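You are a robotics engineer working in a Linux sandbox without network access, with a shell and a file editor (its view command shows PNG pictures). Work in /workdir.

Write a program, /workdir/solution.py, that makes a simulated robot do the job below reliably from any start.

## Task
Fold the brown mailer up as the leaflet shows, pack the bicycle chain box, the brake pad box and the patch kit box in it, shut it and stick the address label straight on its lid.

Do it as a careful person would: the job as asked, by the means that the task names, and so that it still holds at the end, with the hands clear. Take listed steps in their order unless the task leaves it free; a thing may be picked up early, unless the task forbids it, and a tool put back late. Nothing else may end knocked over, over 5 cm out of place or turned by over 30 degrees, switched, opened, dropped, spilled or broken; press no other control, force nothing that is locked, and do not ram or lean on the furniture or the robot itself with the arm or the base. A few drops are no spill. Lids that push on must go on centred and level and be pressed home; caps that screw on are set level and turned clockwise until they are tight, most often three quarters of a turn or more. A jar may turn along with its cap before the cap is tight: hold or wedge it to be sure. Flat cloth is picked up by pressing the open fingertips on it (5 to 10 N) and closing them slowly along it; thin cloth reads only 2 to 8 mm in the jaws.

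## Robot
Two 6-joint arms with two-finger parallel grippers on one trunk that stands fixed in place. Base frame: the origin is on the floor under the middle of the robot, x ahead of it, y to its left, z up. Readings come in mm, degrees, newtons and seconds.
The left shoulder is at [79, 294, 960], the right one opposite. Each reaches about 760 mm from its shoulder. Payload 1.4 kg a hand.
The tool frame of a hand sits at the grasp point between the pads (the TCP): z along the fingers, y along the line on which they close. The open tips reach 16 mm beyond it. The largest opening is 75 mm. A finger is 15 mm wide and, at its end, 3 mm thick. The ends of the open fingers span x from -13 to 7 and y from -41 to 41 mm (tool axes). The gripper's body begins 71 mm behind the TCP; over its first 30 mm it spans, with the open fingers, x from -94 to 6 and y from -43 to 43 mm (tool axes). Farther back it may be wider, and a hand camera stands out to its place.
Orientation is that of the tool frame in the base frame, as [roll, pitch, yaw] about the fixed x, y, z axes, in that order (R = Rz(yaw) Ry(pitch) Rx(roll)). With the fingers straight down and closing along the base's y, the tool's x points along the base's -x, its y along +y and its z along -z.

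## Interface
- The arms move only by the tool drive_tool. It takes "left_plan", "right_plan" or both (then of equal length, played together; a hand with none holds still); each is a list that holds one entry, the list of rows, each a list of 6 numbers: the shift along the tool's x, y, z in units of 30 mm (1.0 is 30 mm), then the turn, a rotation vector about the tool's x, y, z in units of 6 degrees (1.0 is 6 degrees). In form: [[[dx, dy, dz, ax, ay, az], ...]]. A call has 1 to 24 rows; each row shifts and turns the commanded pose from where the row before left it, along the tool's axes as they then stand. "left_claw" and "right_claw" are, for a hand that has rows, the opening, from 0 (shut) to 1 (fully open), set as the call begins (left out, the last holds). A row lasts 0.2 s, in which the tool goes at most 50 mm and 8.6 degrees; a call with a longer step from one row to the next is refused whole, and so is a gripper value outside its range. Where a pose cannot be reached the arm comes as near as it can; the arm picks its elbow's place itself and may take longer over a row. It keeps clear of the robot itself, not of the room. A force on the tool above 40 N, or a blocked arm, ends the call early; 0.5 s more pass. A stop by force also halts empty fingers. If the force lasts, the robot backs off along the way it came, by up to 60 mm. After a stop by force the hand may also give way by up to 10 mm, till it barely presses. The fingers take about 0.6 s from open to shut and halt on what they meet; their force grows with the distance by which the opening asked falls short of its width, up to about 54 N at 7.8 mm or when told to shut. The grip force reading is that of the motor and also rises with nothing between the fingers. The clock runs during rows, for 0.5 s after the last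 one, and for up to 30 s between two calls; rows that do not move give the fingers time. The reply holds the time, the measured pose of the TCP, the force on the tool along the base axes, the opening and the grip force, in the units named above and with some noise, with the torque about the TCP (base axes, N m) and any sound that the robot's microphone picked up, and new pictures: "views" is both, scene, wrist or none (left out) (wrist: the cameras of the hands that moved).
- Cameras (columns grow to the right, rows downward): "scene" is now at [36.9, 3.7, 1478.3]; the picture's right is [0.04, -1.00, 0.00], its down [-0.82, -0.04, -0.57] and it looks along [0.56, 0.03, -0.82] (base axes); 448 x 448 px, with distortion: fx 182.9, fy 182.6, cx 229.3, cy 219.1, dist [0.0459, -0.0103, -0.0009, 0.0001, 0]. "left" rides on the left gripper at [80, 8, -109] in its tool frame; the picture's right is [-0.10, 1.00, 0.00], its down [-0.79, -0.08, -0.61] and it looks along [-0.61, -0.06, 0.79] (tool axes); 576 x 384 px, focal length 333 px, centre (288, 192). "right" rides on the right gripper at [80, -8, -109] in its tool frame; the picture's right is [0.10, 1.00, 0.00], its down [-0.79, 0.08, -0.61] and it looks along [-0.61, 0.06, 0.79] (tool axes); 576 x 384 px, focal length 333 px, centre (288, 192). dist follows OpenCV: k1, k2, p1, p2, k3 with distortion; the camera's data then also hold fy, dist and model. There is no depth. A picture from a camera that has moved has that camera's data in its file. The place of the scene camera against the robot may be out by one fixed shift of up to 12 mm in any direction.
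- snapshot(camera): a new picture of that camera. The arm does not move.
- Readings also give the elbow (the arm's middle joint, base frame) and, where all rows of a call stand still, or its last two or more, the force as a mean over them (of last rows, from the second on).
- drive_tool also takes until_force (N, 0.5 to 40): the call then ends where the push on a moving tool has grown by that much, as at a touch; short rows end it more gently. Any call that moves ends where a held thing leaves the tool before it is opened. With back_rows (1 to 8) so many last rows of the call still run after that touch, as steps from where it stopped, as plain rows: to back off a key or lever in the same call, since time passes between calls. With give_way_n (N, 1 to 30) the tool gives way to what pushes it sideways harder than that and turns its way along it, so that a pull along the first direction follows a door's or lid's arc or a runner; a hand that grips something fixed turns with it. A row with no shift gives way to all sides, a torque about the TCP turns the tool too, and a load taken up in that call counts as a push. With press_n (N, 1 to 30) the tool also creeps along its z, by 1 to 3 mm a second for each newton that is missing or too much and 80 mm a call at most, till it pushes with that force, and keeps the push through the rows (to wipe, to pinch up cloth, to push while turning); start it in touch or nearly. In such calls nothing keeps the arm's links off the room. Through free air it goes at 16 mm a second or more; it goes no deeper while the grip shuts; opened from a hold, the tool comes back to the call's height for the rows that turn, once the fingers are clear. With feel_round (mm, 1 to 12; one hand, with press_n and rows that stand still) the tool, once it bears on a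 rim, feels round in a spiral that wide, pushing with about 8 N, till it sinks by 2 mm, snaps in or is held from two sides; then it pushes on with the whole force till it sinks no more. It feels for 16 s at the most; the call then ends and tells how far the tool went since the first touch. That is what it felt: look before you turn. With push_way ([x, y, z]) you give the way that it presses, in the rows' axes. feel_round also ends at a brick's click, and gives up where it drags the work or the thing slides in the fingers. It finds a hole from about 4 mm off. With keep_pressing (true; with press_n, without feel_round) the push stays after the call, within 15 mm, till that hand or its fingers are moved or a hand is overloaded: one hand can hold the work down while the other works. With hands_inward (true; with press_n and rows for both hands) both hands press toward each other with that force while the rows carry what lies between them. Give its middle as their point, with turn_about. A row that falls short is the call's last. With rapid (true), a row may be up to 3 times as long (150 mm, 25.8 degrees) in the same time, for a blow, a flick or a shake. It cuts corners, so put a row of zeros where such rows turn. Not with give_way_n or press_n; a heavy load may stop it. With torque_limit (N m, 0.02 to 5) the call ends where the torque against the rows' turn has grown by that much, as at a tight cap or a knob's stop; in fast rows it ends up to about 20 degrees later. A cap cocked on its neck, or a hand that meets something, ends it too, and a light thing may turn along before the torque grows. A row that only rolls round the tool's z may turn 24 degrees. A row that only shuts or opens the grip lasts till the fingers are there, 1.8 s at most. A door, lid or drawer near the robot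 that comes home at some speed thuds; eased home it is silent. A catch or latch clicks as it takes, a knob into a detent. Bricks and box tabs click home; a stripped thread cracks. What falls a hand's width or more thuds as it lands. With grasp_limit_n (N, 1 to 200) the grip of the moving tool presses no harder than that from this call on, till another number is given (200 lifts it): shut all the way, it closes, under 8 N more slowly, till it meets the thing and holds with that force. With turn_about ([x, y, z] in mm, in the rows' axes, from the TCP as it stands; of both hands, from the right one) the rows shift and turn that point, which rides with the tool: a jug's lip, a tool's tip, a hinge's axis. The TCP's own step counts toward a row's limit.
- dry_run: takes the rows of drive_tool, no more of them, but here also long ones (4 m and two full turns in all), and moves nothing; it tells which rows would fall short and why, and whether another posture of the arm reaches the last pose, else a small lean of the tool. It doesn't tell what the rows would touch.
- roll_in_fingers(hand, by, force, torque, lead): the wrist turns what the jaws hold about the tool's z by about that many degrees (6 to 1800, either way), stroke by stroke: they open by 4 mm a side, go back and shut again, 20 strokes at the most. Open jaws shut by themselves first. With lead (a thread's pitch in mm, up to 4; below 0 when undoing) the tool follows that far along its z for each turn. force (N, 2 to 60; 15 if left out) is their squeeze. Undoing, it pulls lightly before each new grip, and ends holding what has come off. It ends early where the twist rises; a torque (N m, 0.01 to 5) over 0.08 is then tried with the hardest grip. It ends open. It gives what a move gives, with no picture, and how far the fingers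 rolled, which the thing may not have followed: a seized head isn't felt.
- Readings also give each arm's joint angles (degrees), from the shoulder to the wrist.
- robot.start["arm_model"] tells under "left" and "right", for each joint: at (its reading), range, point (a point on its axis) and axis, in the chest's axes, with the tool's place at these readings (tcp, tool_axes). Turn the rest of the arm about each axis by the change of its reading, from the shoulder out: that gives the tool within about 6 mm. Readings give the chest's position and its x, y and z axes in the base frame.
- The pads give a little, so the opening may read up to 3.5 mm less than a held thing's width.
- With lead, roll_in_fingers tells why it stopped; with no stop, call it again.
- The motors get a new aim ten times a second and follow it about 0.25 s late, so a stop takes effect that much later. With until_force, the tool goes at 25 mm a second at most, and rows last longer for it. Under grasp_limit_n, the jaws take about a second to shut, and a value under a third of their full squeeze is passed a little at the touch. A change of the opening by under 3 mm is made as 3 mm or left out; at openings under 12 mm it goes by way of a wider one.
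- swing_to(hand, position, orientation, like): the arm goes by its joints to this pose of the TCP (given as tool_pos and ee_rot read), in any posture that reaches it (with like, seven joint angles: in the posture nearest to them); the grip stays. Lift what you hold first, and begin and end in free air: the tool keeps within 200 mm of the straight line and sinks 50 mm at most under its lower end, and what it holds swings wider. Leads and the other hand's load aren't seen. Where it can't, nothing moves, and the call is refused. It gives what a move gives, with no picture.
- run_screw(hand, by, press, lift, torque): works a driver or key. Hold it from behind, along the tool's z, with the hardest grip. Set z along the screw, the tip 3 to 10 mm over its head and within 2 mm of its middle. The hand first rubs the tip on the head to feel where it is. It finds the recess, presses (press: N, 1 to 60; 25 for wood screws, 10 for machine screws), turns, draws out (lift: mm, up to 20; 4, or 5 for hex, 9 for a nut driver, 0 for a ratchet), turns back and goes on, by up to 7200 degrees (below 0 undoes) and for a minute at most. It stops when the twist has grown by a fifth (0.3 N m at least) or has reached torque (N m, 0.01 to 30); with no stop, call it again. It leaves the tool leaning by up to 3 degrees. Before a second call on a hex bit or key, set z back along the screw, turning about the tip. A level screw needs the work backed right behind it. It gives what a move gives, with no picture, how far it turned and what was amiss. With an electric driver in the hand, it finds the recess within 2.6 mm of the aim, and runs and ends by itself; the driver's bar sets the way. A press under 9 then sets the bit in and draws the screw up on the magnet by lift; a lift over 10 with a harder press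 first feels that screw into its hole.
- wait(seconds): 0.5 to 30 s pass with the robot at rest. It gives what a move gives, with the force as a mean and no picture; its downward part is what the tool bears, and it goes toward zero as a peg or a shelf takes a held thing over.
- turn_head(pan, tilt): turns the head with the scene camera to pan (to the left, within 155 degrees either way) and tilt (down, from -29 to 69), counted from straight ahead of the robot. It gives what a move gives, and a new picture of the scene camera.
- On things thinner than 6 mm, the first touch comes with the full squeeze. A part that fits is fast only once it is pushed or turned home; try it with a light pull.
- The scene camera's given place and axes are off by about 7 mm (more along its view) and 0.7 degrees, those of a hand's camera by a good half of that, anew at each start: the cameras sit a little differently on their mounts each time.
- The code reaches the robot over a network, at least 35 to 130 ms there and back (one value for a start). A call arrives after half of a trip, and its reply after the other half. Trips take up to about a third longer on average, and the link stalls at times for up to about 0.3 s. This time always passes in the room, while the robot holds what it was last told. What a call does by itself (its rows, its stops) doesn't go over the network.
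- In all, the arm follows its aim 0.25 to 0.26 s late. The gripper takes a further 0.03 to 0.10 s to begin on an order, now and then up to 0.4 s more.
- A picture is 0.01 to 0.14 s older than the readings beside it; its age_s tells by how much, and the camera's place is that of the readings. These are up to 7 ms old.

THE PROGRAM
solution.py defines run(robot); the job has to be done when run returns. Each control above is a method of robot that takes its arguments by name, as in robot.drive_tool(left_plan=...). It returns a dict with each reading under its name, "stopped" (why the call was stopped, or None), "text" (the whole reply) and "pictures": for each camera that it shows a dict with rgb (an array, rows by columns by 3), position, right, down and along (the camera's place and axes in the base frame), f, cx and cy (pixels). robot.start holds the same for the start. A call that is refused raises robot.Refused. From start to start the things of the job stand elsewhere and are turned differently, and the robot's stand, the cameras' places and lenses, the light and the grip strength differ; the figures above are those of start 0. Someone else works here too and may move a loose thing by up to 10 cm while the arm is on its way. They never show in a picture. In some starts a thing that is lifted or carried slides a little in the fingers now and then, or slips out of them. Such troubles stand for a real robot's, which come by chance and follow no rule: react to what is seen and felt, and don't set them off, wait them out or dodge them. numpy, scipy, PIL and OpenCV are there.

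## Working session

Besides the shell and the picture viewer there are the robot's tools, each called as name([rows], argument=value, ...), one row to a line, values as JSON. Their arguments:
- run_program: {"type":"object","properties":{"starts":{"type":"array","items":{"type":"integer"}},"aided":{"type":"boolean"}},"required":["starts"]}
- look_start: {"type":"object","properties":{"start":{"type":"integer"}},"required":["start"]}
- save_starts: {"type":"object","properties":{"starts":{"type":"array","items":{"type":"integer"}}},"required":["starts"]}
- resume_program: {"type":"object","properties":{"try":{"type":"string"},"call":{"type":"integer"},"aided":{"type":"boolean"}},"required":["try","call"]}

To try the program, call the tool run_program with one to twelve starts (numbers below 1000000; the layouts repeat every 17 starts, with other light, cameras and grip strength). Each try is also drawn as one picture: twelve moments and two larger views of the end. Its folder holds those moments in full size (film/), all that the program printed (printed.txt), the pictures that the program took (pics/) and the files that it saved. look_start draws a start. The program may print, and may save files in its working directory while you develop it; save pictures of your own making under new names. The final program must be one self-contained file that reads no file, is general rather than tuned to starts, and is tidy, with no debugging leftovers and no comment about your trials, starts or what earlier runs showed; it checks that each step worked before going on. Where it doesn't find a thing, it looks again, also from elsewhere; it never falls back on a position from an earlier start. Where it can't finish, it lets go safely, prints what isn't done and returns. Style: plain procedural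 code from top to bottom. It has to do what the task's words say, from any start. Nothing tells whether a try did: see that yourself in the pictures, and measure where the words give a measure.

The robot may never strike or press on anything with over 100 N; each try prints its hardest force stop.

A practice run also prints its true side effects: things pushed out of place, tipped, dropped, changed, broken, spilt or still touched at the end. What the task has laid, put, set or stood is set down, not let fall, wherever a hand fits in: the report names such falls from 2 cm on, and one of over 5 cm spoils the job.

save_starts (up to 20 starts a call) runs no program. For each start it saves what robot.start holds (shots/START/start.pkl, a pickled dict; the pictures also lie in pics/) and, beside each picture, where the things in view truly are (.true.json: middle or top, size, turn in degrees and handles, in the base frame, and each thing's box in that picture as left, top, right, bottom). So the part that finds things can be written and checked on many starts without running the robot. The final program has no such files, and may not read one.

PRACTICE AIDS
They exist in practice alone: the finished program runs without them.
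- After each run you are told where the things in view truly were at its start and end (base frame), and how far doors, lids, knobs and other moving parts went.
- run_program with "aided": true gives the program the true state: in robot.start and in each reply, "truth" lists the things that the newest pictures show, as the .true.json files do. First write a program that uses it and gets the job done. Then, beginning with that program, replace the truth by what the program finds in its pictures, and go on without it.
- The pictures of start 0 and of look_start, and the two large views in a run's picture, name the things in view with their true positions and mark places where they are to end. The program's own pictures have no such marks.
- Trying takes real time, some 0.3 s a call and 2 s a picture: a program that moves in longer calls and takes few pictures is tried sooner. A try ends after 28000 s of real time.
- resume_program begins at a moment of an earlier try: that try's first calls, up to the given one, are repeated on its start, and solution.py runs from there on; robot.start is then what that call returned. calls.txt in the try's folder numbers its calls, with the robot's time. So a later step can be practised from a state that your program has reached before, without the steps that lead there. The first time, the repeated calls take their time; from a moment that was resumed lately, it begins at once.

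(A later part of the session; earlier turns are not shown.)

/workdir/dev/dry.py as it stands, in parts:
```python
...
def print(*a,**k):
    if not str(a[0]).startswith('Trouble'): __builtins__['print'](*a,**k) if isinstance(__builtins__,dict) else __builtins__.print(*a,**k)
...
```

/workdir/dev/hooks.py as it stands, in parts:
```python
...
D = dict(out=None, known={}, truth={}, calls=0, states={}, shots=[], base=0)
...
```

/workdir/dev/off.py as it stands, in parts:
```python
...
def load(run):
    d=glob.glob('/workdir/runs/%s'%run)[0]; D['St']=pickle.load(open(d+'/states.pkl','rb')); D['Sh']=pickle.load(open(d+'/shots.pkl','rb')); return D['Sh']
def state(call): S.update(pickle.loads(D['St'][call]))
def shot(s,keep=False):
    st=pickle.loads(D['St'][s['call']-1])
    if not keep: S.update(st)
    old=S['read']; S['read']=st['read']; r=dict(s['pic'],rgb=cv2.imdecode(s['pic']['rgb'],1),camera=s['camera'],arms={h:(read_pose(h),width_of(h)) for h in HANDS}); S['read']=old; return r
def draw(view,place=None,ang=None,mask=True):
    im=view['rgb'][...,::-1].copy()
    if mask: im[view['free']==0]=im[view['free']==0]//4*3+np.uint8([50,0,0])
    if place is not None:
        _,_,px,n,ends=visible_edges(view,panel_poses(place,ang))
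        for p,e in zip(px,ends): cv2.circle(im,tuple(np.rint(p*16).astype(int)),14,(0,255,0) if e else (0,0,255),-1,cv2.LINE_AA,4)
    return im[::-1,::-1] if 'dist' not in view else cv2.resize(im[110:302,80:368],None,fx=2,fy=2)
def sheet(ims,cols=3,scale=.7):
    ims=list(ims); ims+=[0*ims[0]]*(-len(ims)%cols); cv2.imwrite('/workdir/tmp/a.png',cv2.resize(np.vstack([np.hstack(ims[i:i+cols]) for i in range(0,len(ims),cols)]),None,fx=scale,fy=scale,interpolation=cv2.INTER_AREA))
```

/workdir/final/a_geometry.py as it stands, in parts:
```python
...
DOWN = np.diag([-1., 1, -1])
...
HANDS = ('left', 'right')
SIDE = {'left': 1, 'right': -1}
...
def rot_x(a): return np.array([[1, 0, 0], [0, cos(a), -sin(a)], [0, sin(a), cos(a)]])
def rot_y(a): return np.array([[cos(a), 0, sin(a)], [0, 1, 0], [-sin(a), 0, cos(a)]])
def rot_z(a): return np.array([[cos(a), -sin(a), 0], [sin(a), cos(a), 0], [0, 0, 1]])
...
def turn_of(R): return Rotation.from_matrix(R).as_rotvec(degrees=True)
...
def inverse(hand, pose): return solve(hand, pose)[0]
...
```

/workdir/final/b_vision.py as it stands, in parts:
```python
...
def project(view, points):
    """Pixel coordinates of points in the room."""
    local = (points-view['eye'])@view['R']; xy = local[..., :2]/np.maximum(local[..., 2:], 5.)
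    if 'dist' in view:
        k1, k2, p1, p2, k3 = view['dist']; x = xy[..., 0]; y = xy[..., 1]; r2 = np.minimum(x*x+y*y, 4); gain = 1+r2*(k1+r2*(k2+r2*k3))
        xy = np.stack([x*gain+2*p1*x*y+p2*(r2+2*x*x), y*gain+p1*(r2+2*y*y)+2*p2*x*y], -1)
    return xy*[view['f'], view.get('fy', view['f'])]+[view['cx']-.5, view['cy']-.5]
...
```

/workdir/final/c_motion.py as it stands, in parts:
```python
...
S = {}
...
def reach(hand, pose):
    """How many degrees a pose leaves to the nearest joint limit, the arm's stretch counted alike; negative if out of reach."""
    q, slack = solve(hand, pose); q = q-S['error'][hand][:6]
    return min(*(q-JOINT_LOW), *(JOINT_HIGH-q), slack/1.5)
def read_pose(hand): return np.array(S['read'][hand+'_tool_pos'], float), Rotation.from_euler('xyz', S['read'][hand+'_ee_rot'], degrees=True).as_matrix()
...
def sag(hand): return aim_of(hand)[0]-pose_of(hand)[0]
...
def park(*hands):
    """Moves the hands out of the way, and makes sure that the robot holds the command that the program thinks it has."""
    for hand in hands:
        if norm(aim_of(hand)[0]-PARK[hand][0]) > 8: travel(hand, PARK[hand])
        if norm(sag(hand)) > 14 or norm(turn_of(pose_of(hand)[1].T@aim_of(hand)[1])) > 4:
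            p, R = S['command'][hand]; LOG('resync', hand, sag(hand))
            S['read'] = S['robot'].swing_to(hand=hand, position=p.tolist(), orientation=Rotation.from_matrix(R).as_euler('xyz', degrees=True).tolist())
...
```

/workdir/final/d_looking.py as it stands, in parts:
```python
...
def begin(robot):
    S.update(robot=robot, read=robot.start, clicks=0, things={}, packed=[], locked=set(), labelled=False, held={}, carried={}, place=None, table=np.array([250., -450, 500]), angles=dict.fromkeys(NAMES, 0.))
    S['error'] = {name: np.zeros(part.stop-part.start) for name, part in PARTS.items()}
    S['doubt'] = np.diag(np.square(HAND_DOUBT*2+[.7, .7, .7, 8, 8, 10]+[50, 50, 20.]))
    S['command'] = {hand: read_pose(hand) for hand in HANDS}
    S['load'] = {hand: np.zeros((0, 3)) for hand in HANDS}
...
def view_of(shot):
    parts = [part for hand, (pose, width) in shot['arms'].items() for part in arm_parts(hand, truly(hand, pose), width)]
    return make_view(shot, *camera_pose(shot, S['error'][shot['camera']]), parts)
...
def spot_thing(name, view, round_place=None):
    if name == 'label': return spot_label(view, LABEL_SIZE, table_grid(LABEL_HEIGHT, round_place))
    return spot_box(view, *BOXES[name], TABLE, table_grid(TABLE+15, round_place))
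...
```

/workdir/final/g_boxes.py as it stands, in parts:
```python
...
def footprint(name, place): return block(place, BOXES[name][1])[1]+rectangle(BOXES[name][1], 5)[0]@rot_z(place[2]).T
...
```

```bash
cd /workdir && cat final/h_lid.py final/i_label.py final/j_main.py; cat dev/hooks.py; cat dev/f2.py dev/f3.py; cat mk.sh seg.sh outs.sh tmp/ed.py dev/tr.py dev/off.py
```

```text
#: The lid: its wings, its tuck flap, and shutting it. Leans are counted from upright toward the front
WING_LEANS = [(0, 0, 55, 9), (60, 0, 55, 7), (100, -20, 52, 15), (135, -32, 45, 32), (165, -40, 32, 48)]
SHUTTING = ((38, 64, 9, 38), (43, 80, 13, 37), (48, 95, 18, 36), (53, 107, 24, 34), (57, 114, 28, 33), (62, 113, 30, 31), (67, 108, 30, 27))
def leant(a): return np.array([0, -sin(a), cos(a)])
def lid_lean(): return S['angles']['back']+S['angles']['lid']-90
def lid_crease(): return CREASES['back']+54.8*rising('back', S['angles']['back'])
def fold_wing(hand):
    def behind(a):
        lean = lid_lean(); inward = leant(lean+90); outside = sin(a)*X-cos(a)*inward; R = lean_from(WING_LEANS, hand, a)
        return put(hand, lid_crease()+77*X+43.7*leant(lean)+36*(cos(a)*X+sin(a)*inward)+(4*cos(a)-.8)*inward+1.5*outside, R, nose(hand, R, -outside))
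    bring_to(S['stages']['work'], 25, 7); hold_wall(OTHER[hand]); first = min(S['angles'][hand+' wing']-30, 30)
    travel(hand, backed(behind(first), 50), 0); sight(hand); go(hand, behind(first), step=12); settle(hand, behind(first))
    for a in np.arange(160, first+20, -15)[::-1]:
        track(hand, behind(a), step=6, limit=10); arrive(hand, behind(a), 4, 2, limit=10)
    arrive(hand, behind(160), 2); LOG('@wing', hand); pause(2)
    ease(hand, *[behind(a) for a in (135, 110, 85)], step=10); go(hand, behind(65), backed(behind(65), 55))
    expect({hand+' wing': 92}); park(hand); leave_wall(OTHER[hand]); look()
def bend_tuck():
    """Pinches the tuck flap near its crease and bends it forward."""
    hand = 'right'; most = 86; rest = S['angles']['tuck']
    def pinching(a):
        along = leant(lid_lean()+a)
        return put(hand, lid_crease()+28*X+95*leant(lid_lean())+9*along, facing(hand, -along-X, X))
    bring_to(S['stages']['work'], 14, 5); hold_wall('left'); travel(hand, backed(pinching(rest), 70), 50); sight(hand); settle(hand, backed(pinching(rest), 70))
    go(hand, pinching(rest), step=12); settle(hand, pinching(rest)); grip(hand, 0, 5, grasp_limit_n=25)
    track(hand, *[pinching(a) for a in np.linspace(rest, most, 8)[1:]], twist=6, limit=6); arrive(hand, pinching(most), 2, 2, limit=6); LOG('@tuck', hand); pause(2)
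    ease(hand, pinching(most-15), pinching(.56*most), twist=6, rest=1); relax(hand); grip(hand, 30, 3); withdraw(hand, 65)
    expect({'tuck': 48}); park(hand); leave_wall('left'); look()
def hold_top(hand):
    """Presses on the top of a side wall, clear of the closing lid."""
    R = side_hand(hand, 24, 20); tip = finger(hand, R, 2.6, X)+6*X
    def above(z): return put(hand, (85, -8, z), R, tip)
    travel(hand, above(80), 0); sight(hand); go(hand, above(64), rest=1); settle(hand, above(63))
    go(hand, pushing(hand, moved(above(58), sag(hand)*[1, 1, 0]), -3*Z, tip), step=3, rest=2)
    go(hand, pushing(hand, pose_of(hand), -18*Z, tip), step=6, rest=2); S['held'][hand] = moved(above(60), way(hand, 2*X)); LOG('@on top', hand, tip)
def behind_lid(hand, lean, below, slant, width):
    """The rear fingertip on the lid, this far below the tuck's crease. Returns the pose and the opening."""
    R = facing(hand, -cos(38)*leant(slant)-sin(38)*X, X); point = lid_crease()+12*X+(95-below)*leant(lean)+3.2*leant(lean-90)
    return put(hand, point, R, finger(hand, R, width, leant(slant-90))+5*X), width
def astride(hand, lean, tuck, below, along):
    """The same with the front fingertip on the tuck flap, which it bends to the angle tuck."""
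    span = along*leant(lean+tuck)+3.2*leant(lean+tuck-90)+below*leant(lean)-3.2*leant(lean-90)
    return behind_lid(hand, lean, below, atan(-span[2], -span[1]), norm(span)-3.4)
def shut_lid():
    """Lowers the lid with one finger while the other steers the tuck flap in behind the front wall."""
    bring_to(S['stages']['work'], 25, 7); hand = 'right'; first = lid_lean()-8; hold_top('left'); pose, width = behind_lid(hand, first, 12, -10, 75)
    travel(hand, moved(pose, way(hand, (35, 0, 42))), 75); sight(hand); pose, width = behind_lid(hand, first, 12, -10, 75); go(hand, pose, step=12); settle(hand, pose)
    stages = [behind_lid(hand, lean, 11-lean/10, -12-lean/5, 75) for lean in (2, 12, 22, 32) if lean > first]+[behind_lid(hand, 34, 8, -18, 46)]
    stages += [astride(hand, *stage) for stage in SHUTTING]+[behind_lid(hand, lean, below, 16, 71) for lean, below in ((72, 28), (80, 24), (88, 22))]
    for goal, opening in stages:
        count = int(abs(opening-width)/9)+1
        for share in np.arange(1, count+1)/count: track(hand, between(pose, goal, share), claw=width+(opening-width)*share, step=7, limit=9)
        arrive(hand, goal, 2.5, 2, limit=9); pose, width = goal, opening; LOG('@shut', hand)
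    go(hand, pushing(hand, behind_lid(hand, 90, 22, 16, 71)[0], -7*Z), step=5, rest=4); go(hand, pose, moved(pose, 10*Z), step=4, rest=2); go(hand, moved(pose, 70*Z), step=8)
    expect({'lid': 90, 'tuck': 90}); park(hand); release('left'); park('left'); look()
#: The label. Its near edge lies between the jaws, and it may hang down from them
LID_TOP = 55.5
def at_label(place, height, pitch, ahead=0.):
    """The jaws above and below the near edge of a label that lies at this place, the fingers pitched down."""
    flat = rot_z(place[2]); fingers = flat@[0, cos(pitch), -sin(pitch)]; R = np.array([flat[:, 0], cross(fingers, flat[:, 0]), fingers]).T
    return with_tip(np.array([place[0], place[1], height])+(ahead-17)*flat[:, 1], R)
def label_goal(): return np.array([*spot('right', (20, 1.5, 0))[:2], S['place'][2]])
def take_label():
    """Pinches the label where it juts from its dispenser and rocks it until it comes off. Returns the fingers' pitch."""
    hand = 'right'; place = look_at(hand, 'label'); blocks = room_blocks()+mailer_blocks()
    def room(pitch): return min(min(reach(hand, pose), distance_to(blocks, *beads(hand, pose, 34))/2) for pose in (at_label(place, LABEL_HEIGHT, pitch, ahead) for ahead in (0, -35)))
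    pitch = max((28, 34, 40, 46, 52), key=lambda pitch: min(room(pitch), 6)); ready = at_label(place, LABEL_HEIGHT, pitch, -35); pose = at_label(place, LABEL_HEIGHT, pitch); LOG('pitch', pitch, room(pitch))
    travel(hand, moved(ready, 25*Z), 36); go(hand, ready); settle(hand, ready); LOG('@ready', hand); go(hand, moved(pose, sag(hand)), step=10, rest=1); settle(hand, pose)
    grip(hand, 0, 6, grasp_limit_n=20); LOG('@pinched', hand); tip = tip_of(hand); R = pose_of(hand)[1]; axis = unit(cross(Z, R[:, 0]))
    for a in (10, -10, 14, -14, 18, -18, 22, -22):
        rolled = turn(axis*a)@R; go(hand, pushing(hand, with_tip(tip, rolled), 3*Z), step=5, twist=4, rest=2, claw=0, grasp_limit_n=200)
        short = turn_of(rolled@pose_of(hand)[1].T)@axis*np.sign(a); LOG('@rock', hand, a, short, tip_of(hand)-tip)
        if short < 2: break
    go(hand, with_tip(tip+25*Z, R), with_tip(tip+60*Z, R), step=10); LOG('@taken', hand)
    return pitch
def see_label(pivot, hangs):
    """Measures the label over the lid with the left camera, trying these angles by which it may hang down from the pivot.

    Returns the share of its outline found, the place that it would have if it were level, and the angle."""
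    sight('left'); view = view_of(shoot('left')); fits = []
    def contrast(inner, outer): return ((sample(view['shade'], inner)-sample(view['shade'], outer))/.5+(sample(view['brown'], outer)-sample(view['brown'], inner))/.2).clip(-1, 1)
    for hang in hangs:
        T = turn(way('right', X)*hang); level = dict(view, R=T@view['R'], eye=pivot+T@(view['eye']-pivot))
        place, share = fit_block(level, label_goal(), LABEL_SIZE, pivot[2], contrast); place[2] = S['place'][2]+wrap(place[2]-S['place'][2], 180); fits.append((share, *place, hang))
    fits = np.array(fits); weights = np.exp((fits[:, 0]-fits[:, 0].max())/.02); mean = weights@fits/weights.sum(); LOG('label', fits[:, 0].max(), mean[1:4]-label_goal(), mean[4])
    return fits[:, 0].max(), mean[1:4], mean[4]
def square_label(pitch):
    """Holds the label over its place on the lid and turns it until it is straight. Returns the angle by which it hangs."""
    hand = 'right'; pose = at_label(label_goal(), TABLE+LID_TOP+38, pitch); travel(hand, moved(pose, 20*Z))
    for _ in range(4):
        go(hand, moved(pose, sag(hand)), step=10, rest=1); settle(hand, pose); share, seen, hang = see_label(tip_of(hand), np.arange(-20, 46, 5)); goal = label_goal()
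        require(share > .45, 'the label is not between the fingers')
        if abs(goal[2]-seen[2]) < 1 and norm((goal-seen)[:2]) < 3: break
        p, R = pose_of(hand); T = rot_z(goal[2]-seen[2]); pose = (goal*[1, 1, 0]+T@(p-seen*[1, 1, 0]), T@R)
    return hang
def lay_label(hang):
    """Lowers the label, far edge first. The left hand presses it on while the right one slips out from under it."""
    hand = 'right'; aim = aim_of(hand); onward = way(hand, Y); floor = TABLE+LID_TOP-tip_of(hand)[2]-.4*sag(hand)[2]
    go(hand, *[moved(aim, 47*(1-cos(a))*onward+(floor+47*sin(a))*Z) for a in np.linspace(max(hang, 7), 7, 4)], step=4, rest=1); LOG('@laid', hand)
    press('left', np.array([-12, 15, LID_TOP]), leaning('left', 60, 35, 0), 12); relax(hand); grip(hand, 8, 3); pose = moved(pose_of(hand), 2*Z)
    track(hand, *[moved(pose, -back*onward) for back in (8, 16, 24, 30)], step=4, rest=1, limit=6); LOG('@slipped', hand)
    go(hand, moved(aim_of(hand), 50*Z)); park(hand); release('left', 30)
def smooth_label(place):
    """Strokes the label down from its middle outward while the left hand holds the lid."""
    hand = 'right'; R = leaning(hand, 0, 30, 0); middle = np.array([place[0], place[1], TABLE+LID_TOP])
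    def on_label(x, y, z=0.): return with_tip(middle+rot_z(place[2])@[x+3, y, z], R)
    press('left', np.array([55, 0, LID_TOP]), leaning('left', 0, 35, 0), 14); travel(hand, on_label(0, 0, 30), 0); go(hand, on_label(0, 0, 12)); settle(hand, on_label(0, 0, 12))
    for lines in ((0, -12, -24), (12, 24)):
        corners = [np.array([0, lines[0], 0])]+[np.array([x*(-1)**i, y, 0]) for i, y in enumerate(lines) for x in (-39, 39)]; path = [on_label(*corners[0]), pushing(hand, on_label(*corners[0]), -5*Z)]
        for a, b in zip(corners, corners[1:]): path += [pushing(hand, on_label(*point), rot_z(place[2])@(2*unit(b-a))-5*Z) for point in (a, b)]
        go(hand, *path, path[-1], on_label(*corners[-1]), on_label(*corners[-1]+14*Z), step=7); LOG('@smoothed', hand); go(hand, on_label(0, 12, 14))
    park(hand); release('left', 30)
def label_on_lid():
    """The place of the label on the lid, or None."""
    travel('left', viewpoint('left', spot('right', (20, 0, 80)), 75, 15, 0, 260), 0); share, place, _ = see_label(spot('right', LID_TOP*Z), [0])
    return place if share > .5 else None
def stick_label():
    place = label_on_lid()
    if place is None:
        lay_label(square_label(min(take_label(), 36))); place = label_on_lid()
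    require(place is not None, 'the label is not on the lid')
    smooth_label(place); place = label_on_lid(); park('left')
    require(place is not None, 'the label did not stay on the lid')
    S['labelled'] = True; S['askew'] = abs(place[2]-S['place'][2])
#: The job
def choose_stages():
    """Chooses the places at which the mailer is worked on, within both arms' reach and clear of what stands round it."""
    blocks = fixed_blocks()[1:]; place = S['place']
    def lying(place): return min(18, distance_to(blocks, [*place[:2], TABLE]+EDGE_POINT@rot_z(place[2]).T))
    def working(place):
        S['place'] = place; poses = [(hand, pose) for hand in HANDS for pose in (forking(hand, 215, 14, 47, 40), put(hand, (105, 25, 24), leaning(hand, -8, 44, 28)))]
        return min(16, *[distance_to(blocks, *beads(hand, pose, 40)) for hand, pose in poses])
    flat = max(np.array([(372, y, -92.5) for y in (42, 50, 58)]), key=lying); work = max(np.array([(410, y, -91.) for y in (76, 86, 66, 96, 56, 46, 36)]), key=working)
    S['stages'] = {'flat': flat, 'stood': np.array([385, 50, -67.]), 'over': np.array([412, 70, -68.]), 'work': work}; S['place'] = place; LOG('stages', flat, work)
    S['open mailer'] = [block(work, (186, 108, 58)), block(work, (250, 10, 200), offset=52)]
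def next_step():
    """The first thing that is still to do, as its description, a function and its arguments; None when all is done."""
    angles = S['angles']; unlocked = [hand for hand in HANDS[::-1] if hand not in S['locked']]
    for name in in_the_way() if unlocked else []: return 'moving the '+name+' aside', clear_away, name
    if len(unlocked) == 2 and all(len(open_ears(hand)) == 2 for hand in HANDS):
        if blank(): return 'raising the front and back walls', raise_walls
        if angles['back'] < 68: return 'folding the back wall', fold_back
        if angles['front'] < 70: return 'folding the front wall', fold_front
    for hand in unlocked:
        if open_ears(hand): return 'folding the '+hand+' ears', fold_ears, hand
    for hand in unlocked: return 'folding the '+hand+' side wall', fold_side, hand
    for name in BOXES:
        if name not in S['packed']: return 'packing the '+name, pack, name
    if angles['lid'] < 80:
        for hand in HANDS[::-1]:
            if angles[hand+' wing'] < 80: return 'folding the '+hand+' wing', fold_wing, hand
        if angles['tuck'] < 35: return 'bending the tuck flap', bend_tuck
        return 'shutting the lid', shut_lid
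    if not S['labelled']: return 'sticking the label on', stick_label
def let_go():
    """Frees both hands from whatever they touch and moves them out of the way."""
    for hand in HANDS:
        if norm(pose_of(hand)[0]-PARK[hand][0]) > 30 and tip_of(hand)[2] < TABLE+200:
            open_hand(hand, min(75, width_of(hand)+14)); away = backed(aim_of(hand), 50)
            if reach(hand, away) > 0: go(hand, away, step=12)
    S['held'].clear(); park(*HANDS)
def prepare(robot):
    begin(robot); park(*HANDS); S['read'] = robot.turn_head(pan=0, tilt=58)
    find_mailer(); calibrate(); find_things([*BOXES, 'label']); look_at('right', 'label'); park('right'); choose_stages()
def work(last=None):
    tries = {}
    while step := next_step():
        what, action, *arguments = step; tries[what] = tries.get(what, 0)+1; LOG('STEP', what)
        if last and what.startswith(last): return
        require(tries[what] <= D.get('tries', 5), what+' did not succeed')
        try: action(*arguments)
        except (RuntimeError, S['robot'].Refused) as trouble:
            print('Trouble while '+what+':', trouble); LOG('TROUBLE', trouble); let_go(); look()
def run(robot):
    prepare(robot); work()
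import pickle, traceback, time, sys
np.set_printoptions(precision=1, suppress=True, linewidth=250)
D = dict(out=None, known={}, truth={}, calls=0, states={}, shots=[], base=0)
KEY = {'front': 'fw', 'back': 'bw', 'lid': 'l', 'tuck': 'tf'}
for _h in HANDS: KEY.update({_h+' '+n: _h[0]+k for n, k in (('front ear', 'fe'), ('back ear', 'be'), ('wing', 'lw'), ('outer', 'ow'), ('top', 'wt'), ('inner', 'iw'))})
def fmt(v):
    if isinstance(v, (float, np.floating)): return '%.2f' % v if abs(v) < 1 else '%.1f' % v
    if isinstance(v, list): return '['+' '.join(map(fmt, v))+']'
    return ' '.join(str(v).split())
def true_place(name='brown mailer'):
    t = D['truth'].get(name); return None if t is None else np.array([*t['centre'][:2], t['yaw']])
def true_angles(): return ' '.join('%s%s%d' % (k, '=' if k in D['fresh'] else '~', round(D['known'][k])) for k in KEY.values() if abs(D['known'].get(k, 0)) > 3)
def LOG(tag, *a):
    extra = ''
    if tag == 'route' and a[2] > 5 or tag in ('mount', 'things'): return
    if tag == 'errors': a = (a[0], a[1][:6], a[2][:6])
    if tag == 'route': a = (a[0], [int(i) for i in a[1]], a[2])
    if tag in ('look', 'sight', 'found') and D['known']:
        off = {k: S['angles'][n]-D['known'][k] for n, k in KEY.items() if k in D['fresh']}; e = S['place']-true_place(); e[2] = wrap(e[2])
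        extra = 'at %s err %s %s' % (S['place'].round(), e, ' '.join('%s%+d' % (k, v) for k, v in off.items() if abs(v) > 4))+(' | '+true_angles() if tag == 'look' else '')
        if S['angles']['floor'] > 1: extra += ' tilt %.0f' % S['angles']['floor']
    elif tag == 'look' : extra = 'at %s ' % S['place'].round()+' '.join('%s=%d' % (k, S['angles'][n]) for n, k in KEY.items() if abs(S['angles'][n]) > 3)
    if tag == 'look at' and D['known'] and a[1] is not None:
        t = true_place('address label' if a[0] == 'label' else a[0])
        if t is not None: e = a[1]-t; e[2] = wrap(e[2], 180); extra = 'err %s' % e
    if tag.startswith('@'):
        hand = a[0]; a = (hand[0], got(hand, *[x for x in a[1:2] if isinstance(x, np.ndarray)]).round(), (-np.array(S['read'][hand+'_wrist_force'])@axes_for(hand)).round(), 'w%.0f' % width_of(hand))+tuple(x for x in a[1:] if not isinstance(x, np.ndarray))
        if D['known'] and not tag.startswith('@@'):
            old = dict(D['known']); S['robot'].snapshot(camera=hand); t = D['truth']['brown mailer']
            extra = ' '.join('%s=%d' % (k, round(v)) for k, v in D['known'].items() if abs(v-old.get(k, 0)) > 1.5)+' B%s t%d' % ((true_place()-S['place']+D.get('gauge', 0)).round().astype(int), t['tilt'])
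    if tag == 'look' and D['known']: D['gauge'] = S['place']-true_place()
    print(D['base']+D['calls'], tag, *map(fmt, a), extra, file=D['out'], flush=True)
    if D.get('strict'):
        if tag == 'TROUBLE' or tag == 'STEP' and a[0] == D.get('step') and a[0][:4] not in ('movi', 'pack'): raise KeyError('strict')
        if tag == 'STEP': D['step'] = a[0]
class Recorder:
    def __init__(s, robot): s.r = robot; s.start = robot.start; s.Refused = robot.Refused
    def __getattr__(s, n):
        def g(**k):
            D['states'][D['base']+D['calls']] = keep = pickle.dumps({k: v for k, v in S.items() if k != 'robot'})
            r = getattr(s.r, n)(**k); D['calls'] += 1; T = r.get('truth')
            if n == 'snapshot':
                if T:
                    now = {''.join(w[0] for w in t['name'].split()[2:]): t['now'] for t in T if 'now' in t and t['name'].startswith('brown')}
                    D['fresh'] = set(now) | D.get('fresh', set()); D['known'].update(now); D['truth'].update({t['name']: t for t in T})
                pic = dict(r['pictures'][k['camera']]); pic['rgb'] = cv2.imencode('.webp', pic['rgb'], [cv2.IMWRITE_WEBP_QUALITY, 101])[1]
                D['shots'].append(dict(call=D['base']+D['calls'], camera=k['camera'], pic=pic, known=dict(D['known']), truth=T, by=[f.name for f in traceback.extract_stack()[-5:-1]]))
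            else:
                if not {'travel', 'park'} & {f.name for f in traceback.extract_stack()}: D['fresh'] = set()
                for l in r['text'].split('\n'):
                    if any(w in l for w in ('short', 'click', 'thud', 'topped', 'sound')): print(D['base']+D['calls'], '!!', l[-90:], file=D['out'], flush=True)
            return r
        return g
def again(robot, run, call):
    S.update(pickle.loads(pickle.load(open('/workdir/runs/%s/states.pkl' % run, 'rb'))[call])); S['robot'] = robot; D['base'] = call
    if 'time' in robot.start: S['read'] = robot.start
job = globals().get('run')
def run(robot):
    D['out'] = open('out.txt', 'w'); t0 = time.time(); c0 = time.process_time()
    try: globals().get('main', job)(Recorder(robot))
    except Exception: print('CRASH', [(f.name, f.lineno) for f in traceback.extract_tb(sys.exc_info()[2])[-5:]], repr(sys.exc_info()[1])[:200], file=D['out'])
    finally:
        D['states'][D['base']+D['calls']] = pickle.dumps({k: v for k, v in S.items() if k != 'robot'})
        print('END calls', D['calls'], 'sim', S['read']['time'], 'real %d cpu %d' % (time.time()-t0, time.process_time()-c0), file=D['out'], flush=True)
        pickle.dump(D['states'], open('states.pkl', 'wb')); pickle.dump(D['shots'], open('shots.pkl', 'wb'))
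def resume(robot, points):
    best = None
    for run, call in points:
        st = pickle.loads(pickle.load(open('/workdir/runs/%s/states.pkl' % run, 'rb'))[call]); d = norm(np.array(st['read']['right_tool_pos'])-robot.start['right_tool_pos'])+norm(np.array(st['read']['left_tool_pos'])-robot.start['left_tool_pos'])+abs(st['read']['time']-robot.start['time']) if 'right_tool_pos' in robot.start else abs(st['read']['time']-robot.start.get('time', 0))
        if best is None or d < best[0]: best = (d, run, call)
    again(robot, *best[1:]); print('RESUMED', best, file=D['out'], flush=True)
def once(name, first):
    real = globals()[name]
    def patched(*a): globals()[name] = real; return first(*a)
    globals()[name] = patched
def main(robot):
    D['strict']=0; D['tries']=2; prepare(robot); work()
def main(robot):
    resume(robot, [('084_start0',367),('084_start7',407),('084_start15',373)]); S['locked']=[]; D['tries']=2
    once('roll_in', lock_side); work('sticking')
cd /workdir; cat final/[a-z]_*.py "$@" dev/hooks.py > solution.py; python3 -m py_compile solution.py
# sh seg.sh RUN first last [grep -v]
echo "== $1"; awk -v a=$2 -v b=$3 '$1+0>=a && $1+0<=b' /workdir/runs/$1/out.txt | grep -Ev "${4:-@@catch|sight|route|TROUBLE}" | sed -E 's/\. / /g; s/\.\]/]/g; s/ +/ /g; s/\[ /[/g; s/ ?\(the readings.*//; s/; the commanded.*//' | cut -c1-${W:-170}
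# sh outs.sh RUNPREFIX [grep -v pattern]
for d in /workdir/runs/$1*; do echo "== $(basename $d)"; grep -Ev "${2:-^$}" $d/out.txt | tail -${N:-200} | sed -E 's/\. / /g; s/\.\]/]/g; s/ +/ /g; s/\[ /[/g' | cut -c1-${W:-190}; done
def rep(p,a,b,n=1):
    p='/workdir/final/'+[f for f in __import__('os').listdir('/workdir/final') if f.startswith(p) and f.endswith('.py')][0]; s=open(p).read(); assert s.count(a)>=1,('missing',a[:60]); assert n==0 or s.count(a)==n,('count',s.count(a),a[:60]); open(p,'w').write(s.replace(a,b))
def redef(p,name,new):
    import ast
    p='/workdir/final/'+[f for f in __import__('os').listdir('/workdir/final') if f.startswith(p) and f.endswith('.py')][0]; s=open(p).read(); L=s.split('\n')
    n=[n for n in ast.parse(s).body if getattr(n,'name',None)==name or isinstance(n,ast.Assign) and getattr(n.targets[0],'id',None)==name][0]
    L[n.lineno-1:n.end_lineno]=new.strip('\n').split('\n') if new.strip() else []; open(p,'w').write('\n'.join(L))
"""python3 dev/tr.py RUN first last"""
exec(open('/workdir/dev/off.py').read())
load(sys.argv[1])
for c in range(int(sys.argv[2]),int(sys.argv[3])+1):
    if c not in D['St']: continue
    state(c); r=S['read']; t=''
    for h in HANDS:
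        if norm(pose_of(h)[0]-PARK[h][0])>30:
            p=aim_of(h); t+=' %s %s aim %s F%s w%.0f'%(h[0].upper(),got(h).round().astype(int),((p[0]+p[1]@TIP-spot(h,0*Z))@axes_for(h)).round().astype(int),(-np.array(r[h+'_wrist_force'])@axes_for(h)).round().astype(int),r[h+'_width'])
    print(c,' '.join(t.split()),'gap %d'%gap_between(other_arm('left'),other_arm('right')), 't%.0f'%r['time'])
import glob,sys
for f in sorted(glob.glob('/workdir/final/[a-z]_*.py'))+['/workdir/dev/hooks.py']: exec(compile(open(f).read(),f,'exec'))
D['out']=sys.stdout
def load(run):
    d=glob.glob('/workdir/runs/%s'%run)[0]; D['St']=pickle.load(open(d+'/states.pkl','rb')); D['Sh']=pickle.load(open(d+'/shots.pkl','rb')); return D['Sh']
def state(call): S.update(pickle.loads(D['St'][call]))
def shot(s,keep=False):
    st=pickle.loads(D['St'][s['call']-1])
    if not keep: S.update(st)
    old=S['read']; S['read']=st['read']; r=dict(s['pic'],rgb=cv2.imdecode(s['pic']['rgb'],1),camera=s['camera'],arms={h:(read_pose(h),width_of(h)) for h in HANDS}); S['read']=old; return r
def draw(view,place=None,ang=None,mask=True):
    im=view['rgb'][...,::-1].copy()
    if mask: im[view['free']==0]=im[view['free']==0]//4*3+np.uint8([50,0,0])
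    if place is not None:
        _,_,px,n,ends=visible_edges(view,panel_poses(place,ang))
        for p,e in zip(px,ends): cv2.circle(im,tuple(np.rint(p*16).astype(int)),14,(0,255,0) if e else (0,0,255),-1,cv2.LINE_AA,4)
    return im[::-1,::-1] if 'dist' not in view else cv2.resize(im[110:302,80:368],None,fx=2,fy=2)
def sheet(ims,cols=3,scale=.7):
    ims=list(ims); ims+=[0*ims[0]]*(-len(ims)%cols); cv2.imwrite('/workdir/tmp/a.png',cv2.resize(np.vstack([np.hstack(ims[i:i+cols]) for i in range(0,len(ims),cols)]),None,fx=scale,fy=scale,interpolation=cv2.INTER_AREA))
```

```bash
cd /workdir && grep -H '!!' runs/086*/out.txt | grep -v click | sed -E 's/runs\/086_//; s/\/out.txt//' | cut -c1-150 | head -50; ls runs | tail -12; ls runs/086_start1
```

```text
start1:387 !! w 2 (right hand): the held thing left the tool; the commanded pose is now the measured one
start1:603 !! at 40 N (the readings are from after the stop); the commanded pose is now the measured one
start1:641 !! ow 2 (left hand): the held thing left the tool; the commanded pose is now the measured one
start1:751 !!  can: row 1 (row 1: the arm would meet the robot's body; short by 19.0 mm and 0.0 degrees)
start1:752 !!  can: row 1 (row 1: the arm would meet the robot's body; short by 14.0 mm and 2.0 degrees)
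start1:753 !!  can: row 1 (row 1: the arm would meet the robot's body; short by 15.0 mm and 2.0 degrees)
start1:754 !!  can: row 1 (row 1: the arm would meet the robot's body; short by 14.0 mm and 2.0 degrees)
start1:755 !! m can: row 1 (row 1: the arm would meet the robot's body; short by 9.0 mm and 1.0 degrees)
start1:760 !! row 5 (row 5: joint 4 at its end (1 is at the shoulder); short by 11.0 mm and 5.0 degrees)
start1:770 !! m can: row 6 (row 6: the arm would meet the robot's body; short by 3.0 mm and 3.0 degrees)
start1:772 !!  can: row 1 (row 1: the arm would meet the robot's body; short by 20.0 mm and 0.0 degrees)
start1:773 !!  can: row 1 (row 1: the arm would meet the robot's body; short by 24.0 mm and 4.0 degrees)
start1:774 !!  can: row 1 (row 1: the arm would meet the robot's body; short by 23.0 mm and 4.0 degrees)
start1:778 !!  row 7 (row 7: joint 4 at its end (1 is at the shoulder); short by 4.0 mm and 1.0 degrees)
start12:351 !! w 2 (right hand): the held thing left the tool; the commanded pose is now the measured one
start12:353 !! arm was blocked (forearm on something outside); the commanded pose is now the measured one
start12:361 !! heard: thud, thud
start12:372 !! row 1 (row 1: joint 4 at its end (1 is at the shoulder); short by 23.0 mm and 4.0 degrees)
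start14:432 !! he arm was blocked (hand on something outside); the commanded pose is now the measured one
start14:501 !! w 2 (right hand): the held thing left the tool; the commanded pose is now the measured one
start14:532 !! ped in row 2 (right hand): the arm was blocked; the commanded pose is now the measured one
start5:352 !! w 2 (right hand): the held thing left the tool; the commanded pose is now the measured one
start5:456 !! at 40 N (the readings are from after the stop); the commanded pose is now the measured one
start5:540 !! m can: row 5 (row 5: the arm would meet the robot's body; short by 5.0 mm and 0.0 degrees)
start9:402 !! he arm was blocked (hand on something outside); the commanded pose is now the measured one
start9:474 !! ped in row 6 (right hand): the arm was blocked; the commanded pose is now the measured one
start9:494 !! row 1 (row 1: joint 4 at its end (1 is at the shoulder); short by 33.0 mm and 6.0 degrees)
start9:495 !! row 1 (row 1: joint 4 at its end (1 is at the shoulder); short by 20.0 mm and 2.0 degrees)
083_start6
083_start9
084_start0
084_start15
084_start7
085_start0
086_start1
086_start12
086_start14
086_start2
086_start5
086_start9
calls.txt
film
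film.png
out.txt
pics
printed.txt
shots.pkl
solution.py
states.pkl
```

```bash
cd /workdir && sh seg.sh 086_start1 0 900 '@@|sight|route|TROUBLE|!!' | cut -c1-150
```

```text
== 086_start1
4 found [369.2 -16.7 -98.8] [250 -512 438] 0.95 at [369 -17 -99] err [-0.8 -7.7 -0.8] 
49 errors 15 [0.4 0.2 0.7 -0.1 1.5 -0.8] [-0.5 -0.1 1 1.7 0.7 -0.7] 
54 look at label [412.6 -374.8 88.7] 0.94 err [-6.4 -7.8 -0.3]
55 stages [372 42 -92.5] [410 76 -91] 
55 STEP moving the bicycle chain box aside 
57 look at bicycle chain box [361.4 284.5 37.7] 0.65 err [-5.6 3.5 -1.3]
57 shift bicycle chain box [361.4 284.5 -142.3] 0 [540 320 -30] 
59 look at bicycle chain box [359.5 284.3 38.5] 0.83 err [-7.5 3.3 -0.5]
65 picked bicycle chain box 44.4 [1.6 0.8 0.6] 
76 STEP moving the brake pad box aside 
78 look at brake pad box [505.6 240.9 13.2] 0.90 err [-6.4 -0.1 -0.8]
78 shift brake pad box [505.6 240.9 -166.8] 20 [580 220 -30] 
80 look at brake pad box [505.2 242.2 13.2] 0.83 err [-6.8 1.2 -0.8]
84 picked brake pad box 41.2 [-0.2 0.2 -1.6] 
95 STEP raising the front and back walls 
108 look 0.95 at [375 43 -94] err [-4.2 -2.1 -0.6] | 
123 @tipped r [45 8 82] [-4 4 -0] w50 bw=5 B[4 -3 1] t5
131 look 0.94 at [376 40 -92] err [-4.7 -2.4 0 ] bw-4 | bw=5 tilt 5
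143 @tipped r [46 -21 94] [-2 4 0] w50 fw=6 bw=56 B[24 -3 1] t56
151 look 0.94 at [380 38 -90] err [-8.3 -2.2 -0.4] bw-25 | fw~6 bw=26 tilt 26
167 @stood r [56 82 123] [-3 5 -0] w2 bw=100 l=4 B[56 -1 0] t104
177 @bent r [55 -46 26] [1 1 -1] w2 84.9 fw=84 bw=49 l=0 B[4 3 0] t0
189 look 0.84 at [390 50 -68] err [-3.6 -1.3 -0.6] tf-5 | fw=46 bw=49
189 STEP folding the back wall 
198 @bent l [90 6 31] [-0 1 -9] w3 151.0 bw=140 lbe=-16 llw=-4 l=5 B[-8 -10 -5] t0
210 look 0.94 at [416 77 -93] err [-1.8 -2.4 -0.1] lbe+4 | fw=46 bw=80
210 STEP folding the front wall 
230 @front r [-46 -9 29] [-4 11 -10] w0 rfe=-27 lfe=-27 fw=148 B[4 -1 1] t0
242 look 0.96 at [418 77 -92] err [-1.1 -2.8 -0.4] | fw=88 bw=80 lfe=-13 rfe=-13
242 STEP folding the right ears 
253 @ear r [55 23 18] [-1 2 -1] w0 rbe=146 bw=74 B[3 -1 0] t0
263 @ear r [60 -19 18] [-2 1 -0] w0 rfe=137 rbe=83 fw=83 B[3 -2 0] t0
275 look 0.93 at [418 77 -92] err [-1.4 -2.6 -0.3] | fw=83 bw=74 lfe=-13 rfe=77 rbe=83
275 STEP folding the left ears 
286 @ear l [55 22 15] [0 3 0] w0 lbe=142 B[3 -1 0] t0
296 @ear l [60 -21 20] [-2 -2 2] w0 lfe=138 lbe=80 B[3 -1 0] t0
308 look 0.95 at [417 77 -92] err [-2.4 -2.7 -0.4] lwt+5 | fw=82 bw=75 lfe=77 lbe=80 rfe=77 rbe=83
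308 STEP folding the right side wall 
323 @caught r [187 -23 39] [-6 -2 -1] w51 riw=23 rwt=20 B[2 0 0] t0
333 @under r [192 6 4] [-0 0 -0] w40 B[2 1 0] t0
336 @in r [146 5 5] [-2 -1 -1] w40 riw=14 rwt=13 row=10 B[2 1 0] t0
340 @creased r [143 1 7] [-4 3 -9] w18 riw=11 rwt=88 row=0 B[2 1 0] t0
350 look 0.92 at [415 78 -92] err [-4.3 -2 -0.3] | fw=82 bw=75 lfe=77 lbe=80 rfe=77 rbe=83 rwt~88 riw~11
367 @up r [73 -2 70] [-2 1 0] w62 rfe=90 row=90 rbe=91 fw=80 B[1 0 -1] t0
371 @rolled r [70 4 50] [-2 4 -2] w40 riw=36 rwt=71 rbe=98 B[1 0 -1] t0
381 @drawn l [82 1 49] [-3 0 -17] w46 riw=27 rwt=75 lfe=92 rbe=90 lbe=93 B[2 3 -1] t0
386 @rolled r [75 6 23] [1 0 -4] w24 riw=59 rwt=99 fw=91 B[2 3 -1] t0
391 @squeezed r [81 6 19] [2 -0 -2] w8 riw=111 rwt=69 lfe=77 lbe=120 B[5 4 -1] t0
399 @squeezed r [82 3 12] [1 -1 -1] w8 riw=99 rwt=81 B[5 4 -1] t0
402 @locked r [81 2 12] [0 -0 -0] w22 B[5 4 -1] t0
410 @seated r [83 -5 57] [-1 2 -17] w0 riw=97 rwt=82 B[5 4 -1] t0
420 look 0.91 at [429 99 -93] err [-1.8 -2.5 0.1] rwt+5 riw-4 | fw=89 bw=90 lfe=77 lbe=81 rfe=89 rbe=89 row=90 rwt=82 riw=97
420 STEP folding the left side wall 
440 look 0.91 at [410 75 -91] err [-2.9 -2.8 0 ] rwt+5 riw-4 | fw=89 bw=90 lfe=77 lbe=80 rfe=89 rbe=89 row=90 rwt=82 riw=97
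462 @caught l [194 -25 26] [-8 -1 -1] w51 liw=14 lwt=14 B[2 -2 0] t0
472 @under l [190 7 4] [-1 1 0] w40 B[3 -3 0] t0
475 @in l [146 7 6] [-1 -1 0] w40 B[3 -3 0] t0
479 @creased l [138 3 6] [-3 4 -13] w18 B[3 -3 0] t0
489 look 0.94 at [409 76 -91] err [-4.1 -2 -0.2] fw-4 rwt+5 riw-4 | fw=89 bw=90 lfe=77 lbe~80 rfe=89 rbe=89 row=90 rwt=82 riw=97
507 @caught l [193 -26 29] [-8 2 -3] w50 liw=16 lwt=15 B[0 -1 0] t0
515 @under l [206 10 4] [-6 3 -3] w40 B[1 -2 0] t0
518 @in l [146 4 5] [-0 1 -0] w40 B[2 -3 -1] t0
522 @creased l [138 3 6] [-2 2 -11] w18 B[2 -3 -1] t0
532 look 0.93 at [410 75 -92] err [-3.8 -1.1 0.3] fw-5 rwt+5 riw-4 | fw=89 bw=90 lfe=77 lbe~80 rfe=89 rbe=89 row=90 rwt=82 riw=97
550 @caught l [188 -25 34] [-8 0 -3] w51 liw=26 lwt=14 B[0 -1 0] t0
558 @under l [194 8 2] [-1 -0 0] w40 low=2 B[1 -1 1] t0
561 @in l [146 6 6] [-2 -1 2] w40 liw=18 lwt=8 low=12 B[1 -1 1] t0
565 @creased l [143 2 7] [-4 3 -12] w18 liw=14 lwt=83 low=0 B[1 -1 1] t0
575 look 0.92 at [410 75 -92] err [-4.4 -1.4 0.3] fw-5 rwt+5 riw-4 | fw=89 bw=90 lfe=77 lbe~80 lwt~83 liw~14 rfe=89 rbe=89 row=90 rwt=82 riw=97
591 @up l [73 1 72] [-2 0 1] w62 lfe=90 low=90 lbe=90 B[0 0 0] t0
595 @rolled l [69 5 49] [-1 -0 -2] w40 liw=20 lwt=85 B[0 0 0] t0
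601 @rolled l [78 4 24] [-0 2 -8] w24 liw=59 lwt=99 B[0 0 0] t0
617 look 0.87 at [405 59 -84] err [-2.8 -3.5 0.5] lfe-79 rwt+5 riw-4 | fw=88 bw=89 lfe=85 lbe=85 low=52 lwt=56 liw=59 rfe=89 rbe=89 row=90 rwt=82 riw=
617 STEP folding the left side wall 
630 @up l [74 -1 71] [-2 1 1] w62 lfe=90 low=90 B[2 -2 0] t0
634 @rolled l [72 2 47] [-2 0 -0] w40 low=87 lbe=89 B[2 -2 0] t0
640 @rolled l [77 5 21] [-2 -1 -1] w23 liw=83 lwt=79 low=90 B[2 -2 0] t0
645 @squeezed l [84 6 20] [-0 2 -3] w8 liw=112 lwt=69 B[2 -3 1] t0
650 @locked l [83 5 18] [-0 -0 -0] w22 liw=99 lwt=80 B[2 -3 1] t0
658 @seated l [82 -4 57] [-3 2 -20] w0 liw=85 lwt=94 B[2 -3 1] t0
668 look 0.93 at [403 56 -84] err [-3.9 -3 0.2] lwt-6 liw+6 rwt+5 riw-4 | fw=89 bw=89 lfe=89 lbe=89 low=90 lwt=94 liw=85 rfe=89 rbe=89 row=90 rwt=82 r
668 STEP packing the bicycle chain box 
685 look 0.92 at [412 76 -91] err [-3.2 -2.3 0 ] lwt-6 liw+6 rwt+5 riw-4 | fw=90 bw=89 lfe=89 lbe=89 low=90 lwt=94 liw=85 rfe=89 rbe=89 row=90 rwt=82 
687 look at bicycle chain box [540.2 321.9 150.7] 0.75 err [-2.8 0.9 -0.3]
689 look at bicycle chain box [538.1 319.8 150.7] 0.85 err [-4.9 -1.2 -0.3]
694 picked bicycle chain box 44.4 [-1.2 -1.3 -2.6] 
703 @down l [0 12 19] [1 1 0] w44 B[0 0 0] t0
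708 stowed bicycle chain box [431.7 77.5 89.6] 0.68 
709 extent [-49.8 -3.1] [45.6 42.9] 
715 look 0.94 at [413 76 -90] err [-3.4 -1.9 -0.3] lwt-6 liw+6 rwt+5 riw-4 | fw=90 bw=89 lfe=89 lbe=89 low=90 lwt=94 liw=85 rfe=89 rbe=89 row=90 rwt=8
715 STEP packing the brake pad box 
717 look at brake pad box [582.2 218.2 150.4] 0.87 err [-2.8 -0.8 -0.6]
719 look at brake pad box [583.2 217.9 151.5] 0.77 err [-1.8 -1.1 0.5]
725 picked brake pad box 40.9 [0.4 -0.1 1.2] 
734 @down l [26 6 34] [1 0 0] w41 B[0 0 0] t0
739 stowed brake pad box [418.6 102.3 1.3] 0.85 
740 extent [-48.4 -30 ] [-4.8 40.9] 
746 look 0.92 at [413 75 -90] err [-3.2 -2.6 -0.4] lwt-6 liw+6 rwt+5 riw-4 | fw=90 bw=89 lfe=89 lbe=89 low=90 lwt=94 liw=85 rfe=89 rbe=89 row=90 rwt=8
746 STEP packing the patch kit box 
748 look at patch kit box [319.6 -315.5 170.5] 0.78 err [-8.4 -6.5 0.5]
750 look at patch kit box [341.1 -319 169 ] 0.81 err [13.1 -10 -1 ]
756 picked patch kit box 0.00 [-7.8 -3.4 51 ] 
760 resync right [-30 15.1 -127.8] 
767 look 0.92 at [413 75 -90] err [-3 -2.9 -0.4] lwt-6 liw+6 rwt+5 riw-4 | fw=90 bw=89 lfe=89 lbe=89 low=90 lwt=94 liw=85 rfe=89 rbe=89 row=90 rwt=82 
767 STEP packing the patch kit box 
769 look at patch kit box [320 -315.5 170.5] 0.75 err [-8 -6.5 0.5]
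771 look at patch kit box [320.9 -315 169.7] 0.82 err [-7.1 -6 -0.3]
778 resync right [-41.9 2.6 -61.2] 
785 look 0.91 at [413 76 -90] err [-3.2 -1.9 -0.3] lwt-6 liw+6 rwt+5 riw-4 | fw=90 bw=89 lfe=89 lbe=89 low=90 lwt=94 liw=85 rfe=89 rbe=89 row=90 rwt=8
785 STEP packing the patch kit box 
CRASH [('run', 1253), ('main', 1193), ('work', 1186), ('require', 305)] RuntimeError('packing the patch kit box did not succeed')
END calls 785 sim 1267.0 real 2358 cpu 95
```

```bash
cd /workdir && cat > tmp/q.py <<'E'
exec(open('/workdir/dev/off.py').read())
load('086_start1')
for c in (751,752,760,603,387):
    state(c); print(c,[l for l in S['read']['text'].split('\n') if any(w in l for w in ('short','topped'))], S['read']['stopped'])
state(751); print(S['read']['text']); print(S['read'].keys())
ims=[]
for s in D['Sh']:
    if s['call'] in (748,750,769,771):
        v=view_of(shot(s)); p,sh=spot_thing('patch kit box',v,S['things']['patch kit box']); im=draw(v)[::-1,::-1].copy()
        for q in project(v,footprint('patch kit box',p)+10*Z): cv2.circle(im,tuple(int(x) for x in q),2,(0,0,255),-1)
        ims.append(im); print(s['call'],p,sh,read_pose('right')[0],sag('right'))
sheet(ims,2,.8)
E
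python3 tmp/q.py
```

```text
751 ["right hand out of reach, approached as far as the arm can: row 1 (row 1: the arm would meet the robot's body; short by 19.0 mm and 0.0 degrees)"] None
752 ["right hand out of reach, approached as far as the arm can: row 1 (row 1: the arm would meet the robot's body; short by 14.0 mm and 2.0 degrees)"] None
760 ['right hand out of reach, approached as far as the arm can: row 5 (row 5: joint 4 at its end (1 is at the shoulder); short by 11.0 mm and 5.0 degrees)'] None
603 ['stopped in row 1 (right hand): the force on the tool passed its limit at 40 N (the readings are from after the stop); the commanded pose is now the measured one'] stopped in row 1 (right hand): the force on the tool passed its limit at 40 N (the readings are from after the stop); the commanded pose is now the measured one
387 ['stopped in row 2 (right hand): the held thing left the tool; the commanded pose is now the measured one'] stopped in row 2 (right hand): the held thing left the tool; the commanded pose is now the measured one
time: 1212.2
left_tool_pos: [236.1, 296.3, 959.7]
left_ee_rot: [-178.9, 1.3, 150.4]
left_wrist_force: [2.1, -0.5, 0.9]
left_ft_torque: [-0.02, 0.04, -0.03]
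left_width: 0.0
left_gripper_force: 43.0
left_joint angles: [5.6, -13.0, 0.0, 120.4, 71.8, 88.5, -24.0]
left_elbow: [20.9, 304.0, 1217.1]
right_tool_pos: [312.2, -313.4, 831.7]
right_ee_rot: [-179.1, 39.4, 171.5]
right_wrist_force: [-1.9, 1.4, 1.5]
right_ft_torque: [0.02, 0.06, -0.03]
right_width: 61.9
right_gripper_force: 0.1
right_joint angles: [-0.1, -16.0, 0.0, 161.6, -4.5, 96.2, 6.6]
right_elbow: [7.0, -300.1, 1214.1]
right hand out of reach, approached as far as the arm can: row 1 (row 1: the arm would meet the robot's body; short by 19.0 mm and 0.0 degrees)
right joints allow a turn about the tool's z of: [110.0, -130.0]
chest position: [-0.0, -0.0, 960.2]
chest axes: [[1.0, 0.0, 0.0], [0.0, 1.0, 0.0], [0.0, 0.0, 1.0]]
head pan, tilt: [-0.1, 58.1]
stops so far: 1, the hardest at 40 N
dict_keys(['stopped', 'text', 'time', 'left_tool_pos', 'left_ee_rot', 'left_wrist_force', 'left_ft_torque', 'left_width', 'left_gripper_force', 'left_joint angles', 'left_elbow', 'right_tool_pos', 'right_ee_rot', 'right_wrist_force', 'right_ft_torque', 'right_width', 'right_gripper_force', 'right_joint angles', 'right_elbow', 'right hand out of reach, approached as far as the arm can', "right joints allow a turn about the tool's z of", 'chest position', 'chest axes', 'head pan, tilt', 'stops so far', 'truth', 'pictures'])
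748 [ 319.6 -315.5  170.5] 0.7758902 [ 282.2 -298.3  925.3] [ 6.4  1.1 -6.5]
750 [ 341.1 -319.   169. ] 0.80794203 [ 311.9 -313.3  832.4] [ 6.   4.  -8.3]
769 [ 320.  -315.5  170.5] 0.7521169 [ 284.4 -300.8  919.5] [ 1.4 -0.2 -0.3]
771 [ 320.9 -315.   169.7] 0.8234844 [ 319.  -308.8  827. ] [-0.6 -0.6 -3. ]
```

View /workdir/tmp/a.png

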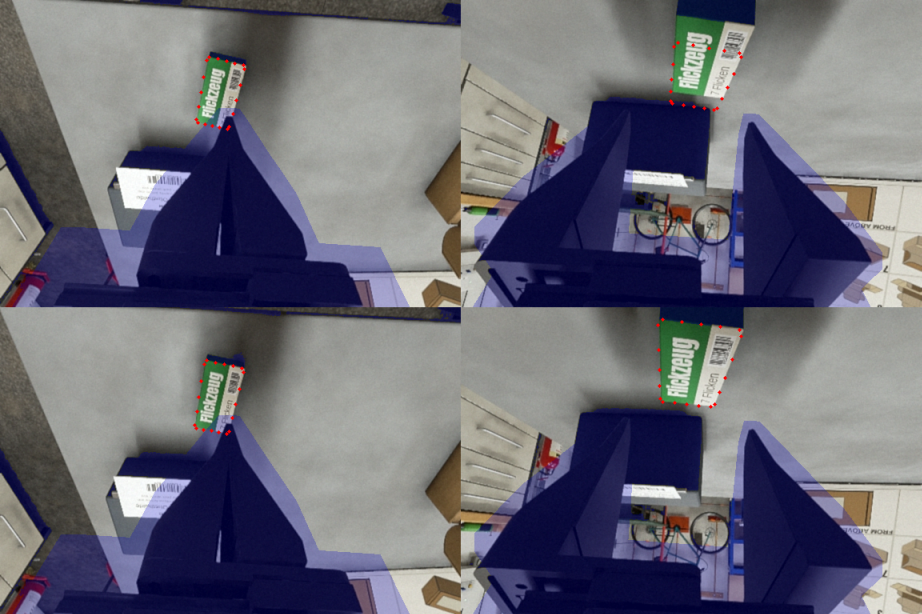

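```bash
cd /workdir && cat > dev/f4.py <<'E'
def main(robot):
    begin(robot); park(*HANDS); rng=np.random.default_rng(0); out=[]
    for hand in HANDS:
        n=0
        while n<260:
            lean=rng.uniform(0,55); yaw=rng.uniform(-180,180); R=rot_z(yaw)@rot_y(-lean)@rot_x(rng.uniform(-15,15))@DOWN
            pose=(np.array([rng.uniform(200,450),SIDE[hand]*rng.uniform(0,540),rng.uniform(765,930)]),R)
            if reach(hand,pose)<3: continue
            q=inverse(hand,pose)
            if q[2]<135 and rng.random()<.9: continue
            n+=1; a,Ra=S['command'][hand]; row=np.r_[Ra.T@(pose[0]-a)/30,turn_of(Ra.T@R)/6].tolist()
            try: t=robot.dry_run(**{hand+'_plan':[[row]]})['text']
            except Exception as e: t='ERR '+str(e)
            out.append((hand,pose,t))
    pickle.dump(out,open('dry.pkl','wb'))
E
sh mk.sh dev/f4.py; sed -i "s/            if n == 'snapshot':/            if n == 'dry_run': return r\n            if n == 'snapshot':/" dev/hooks.py; sh mk.sh dev/f4.py
```

```text
(no output)
```

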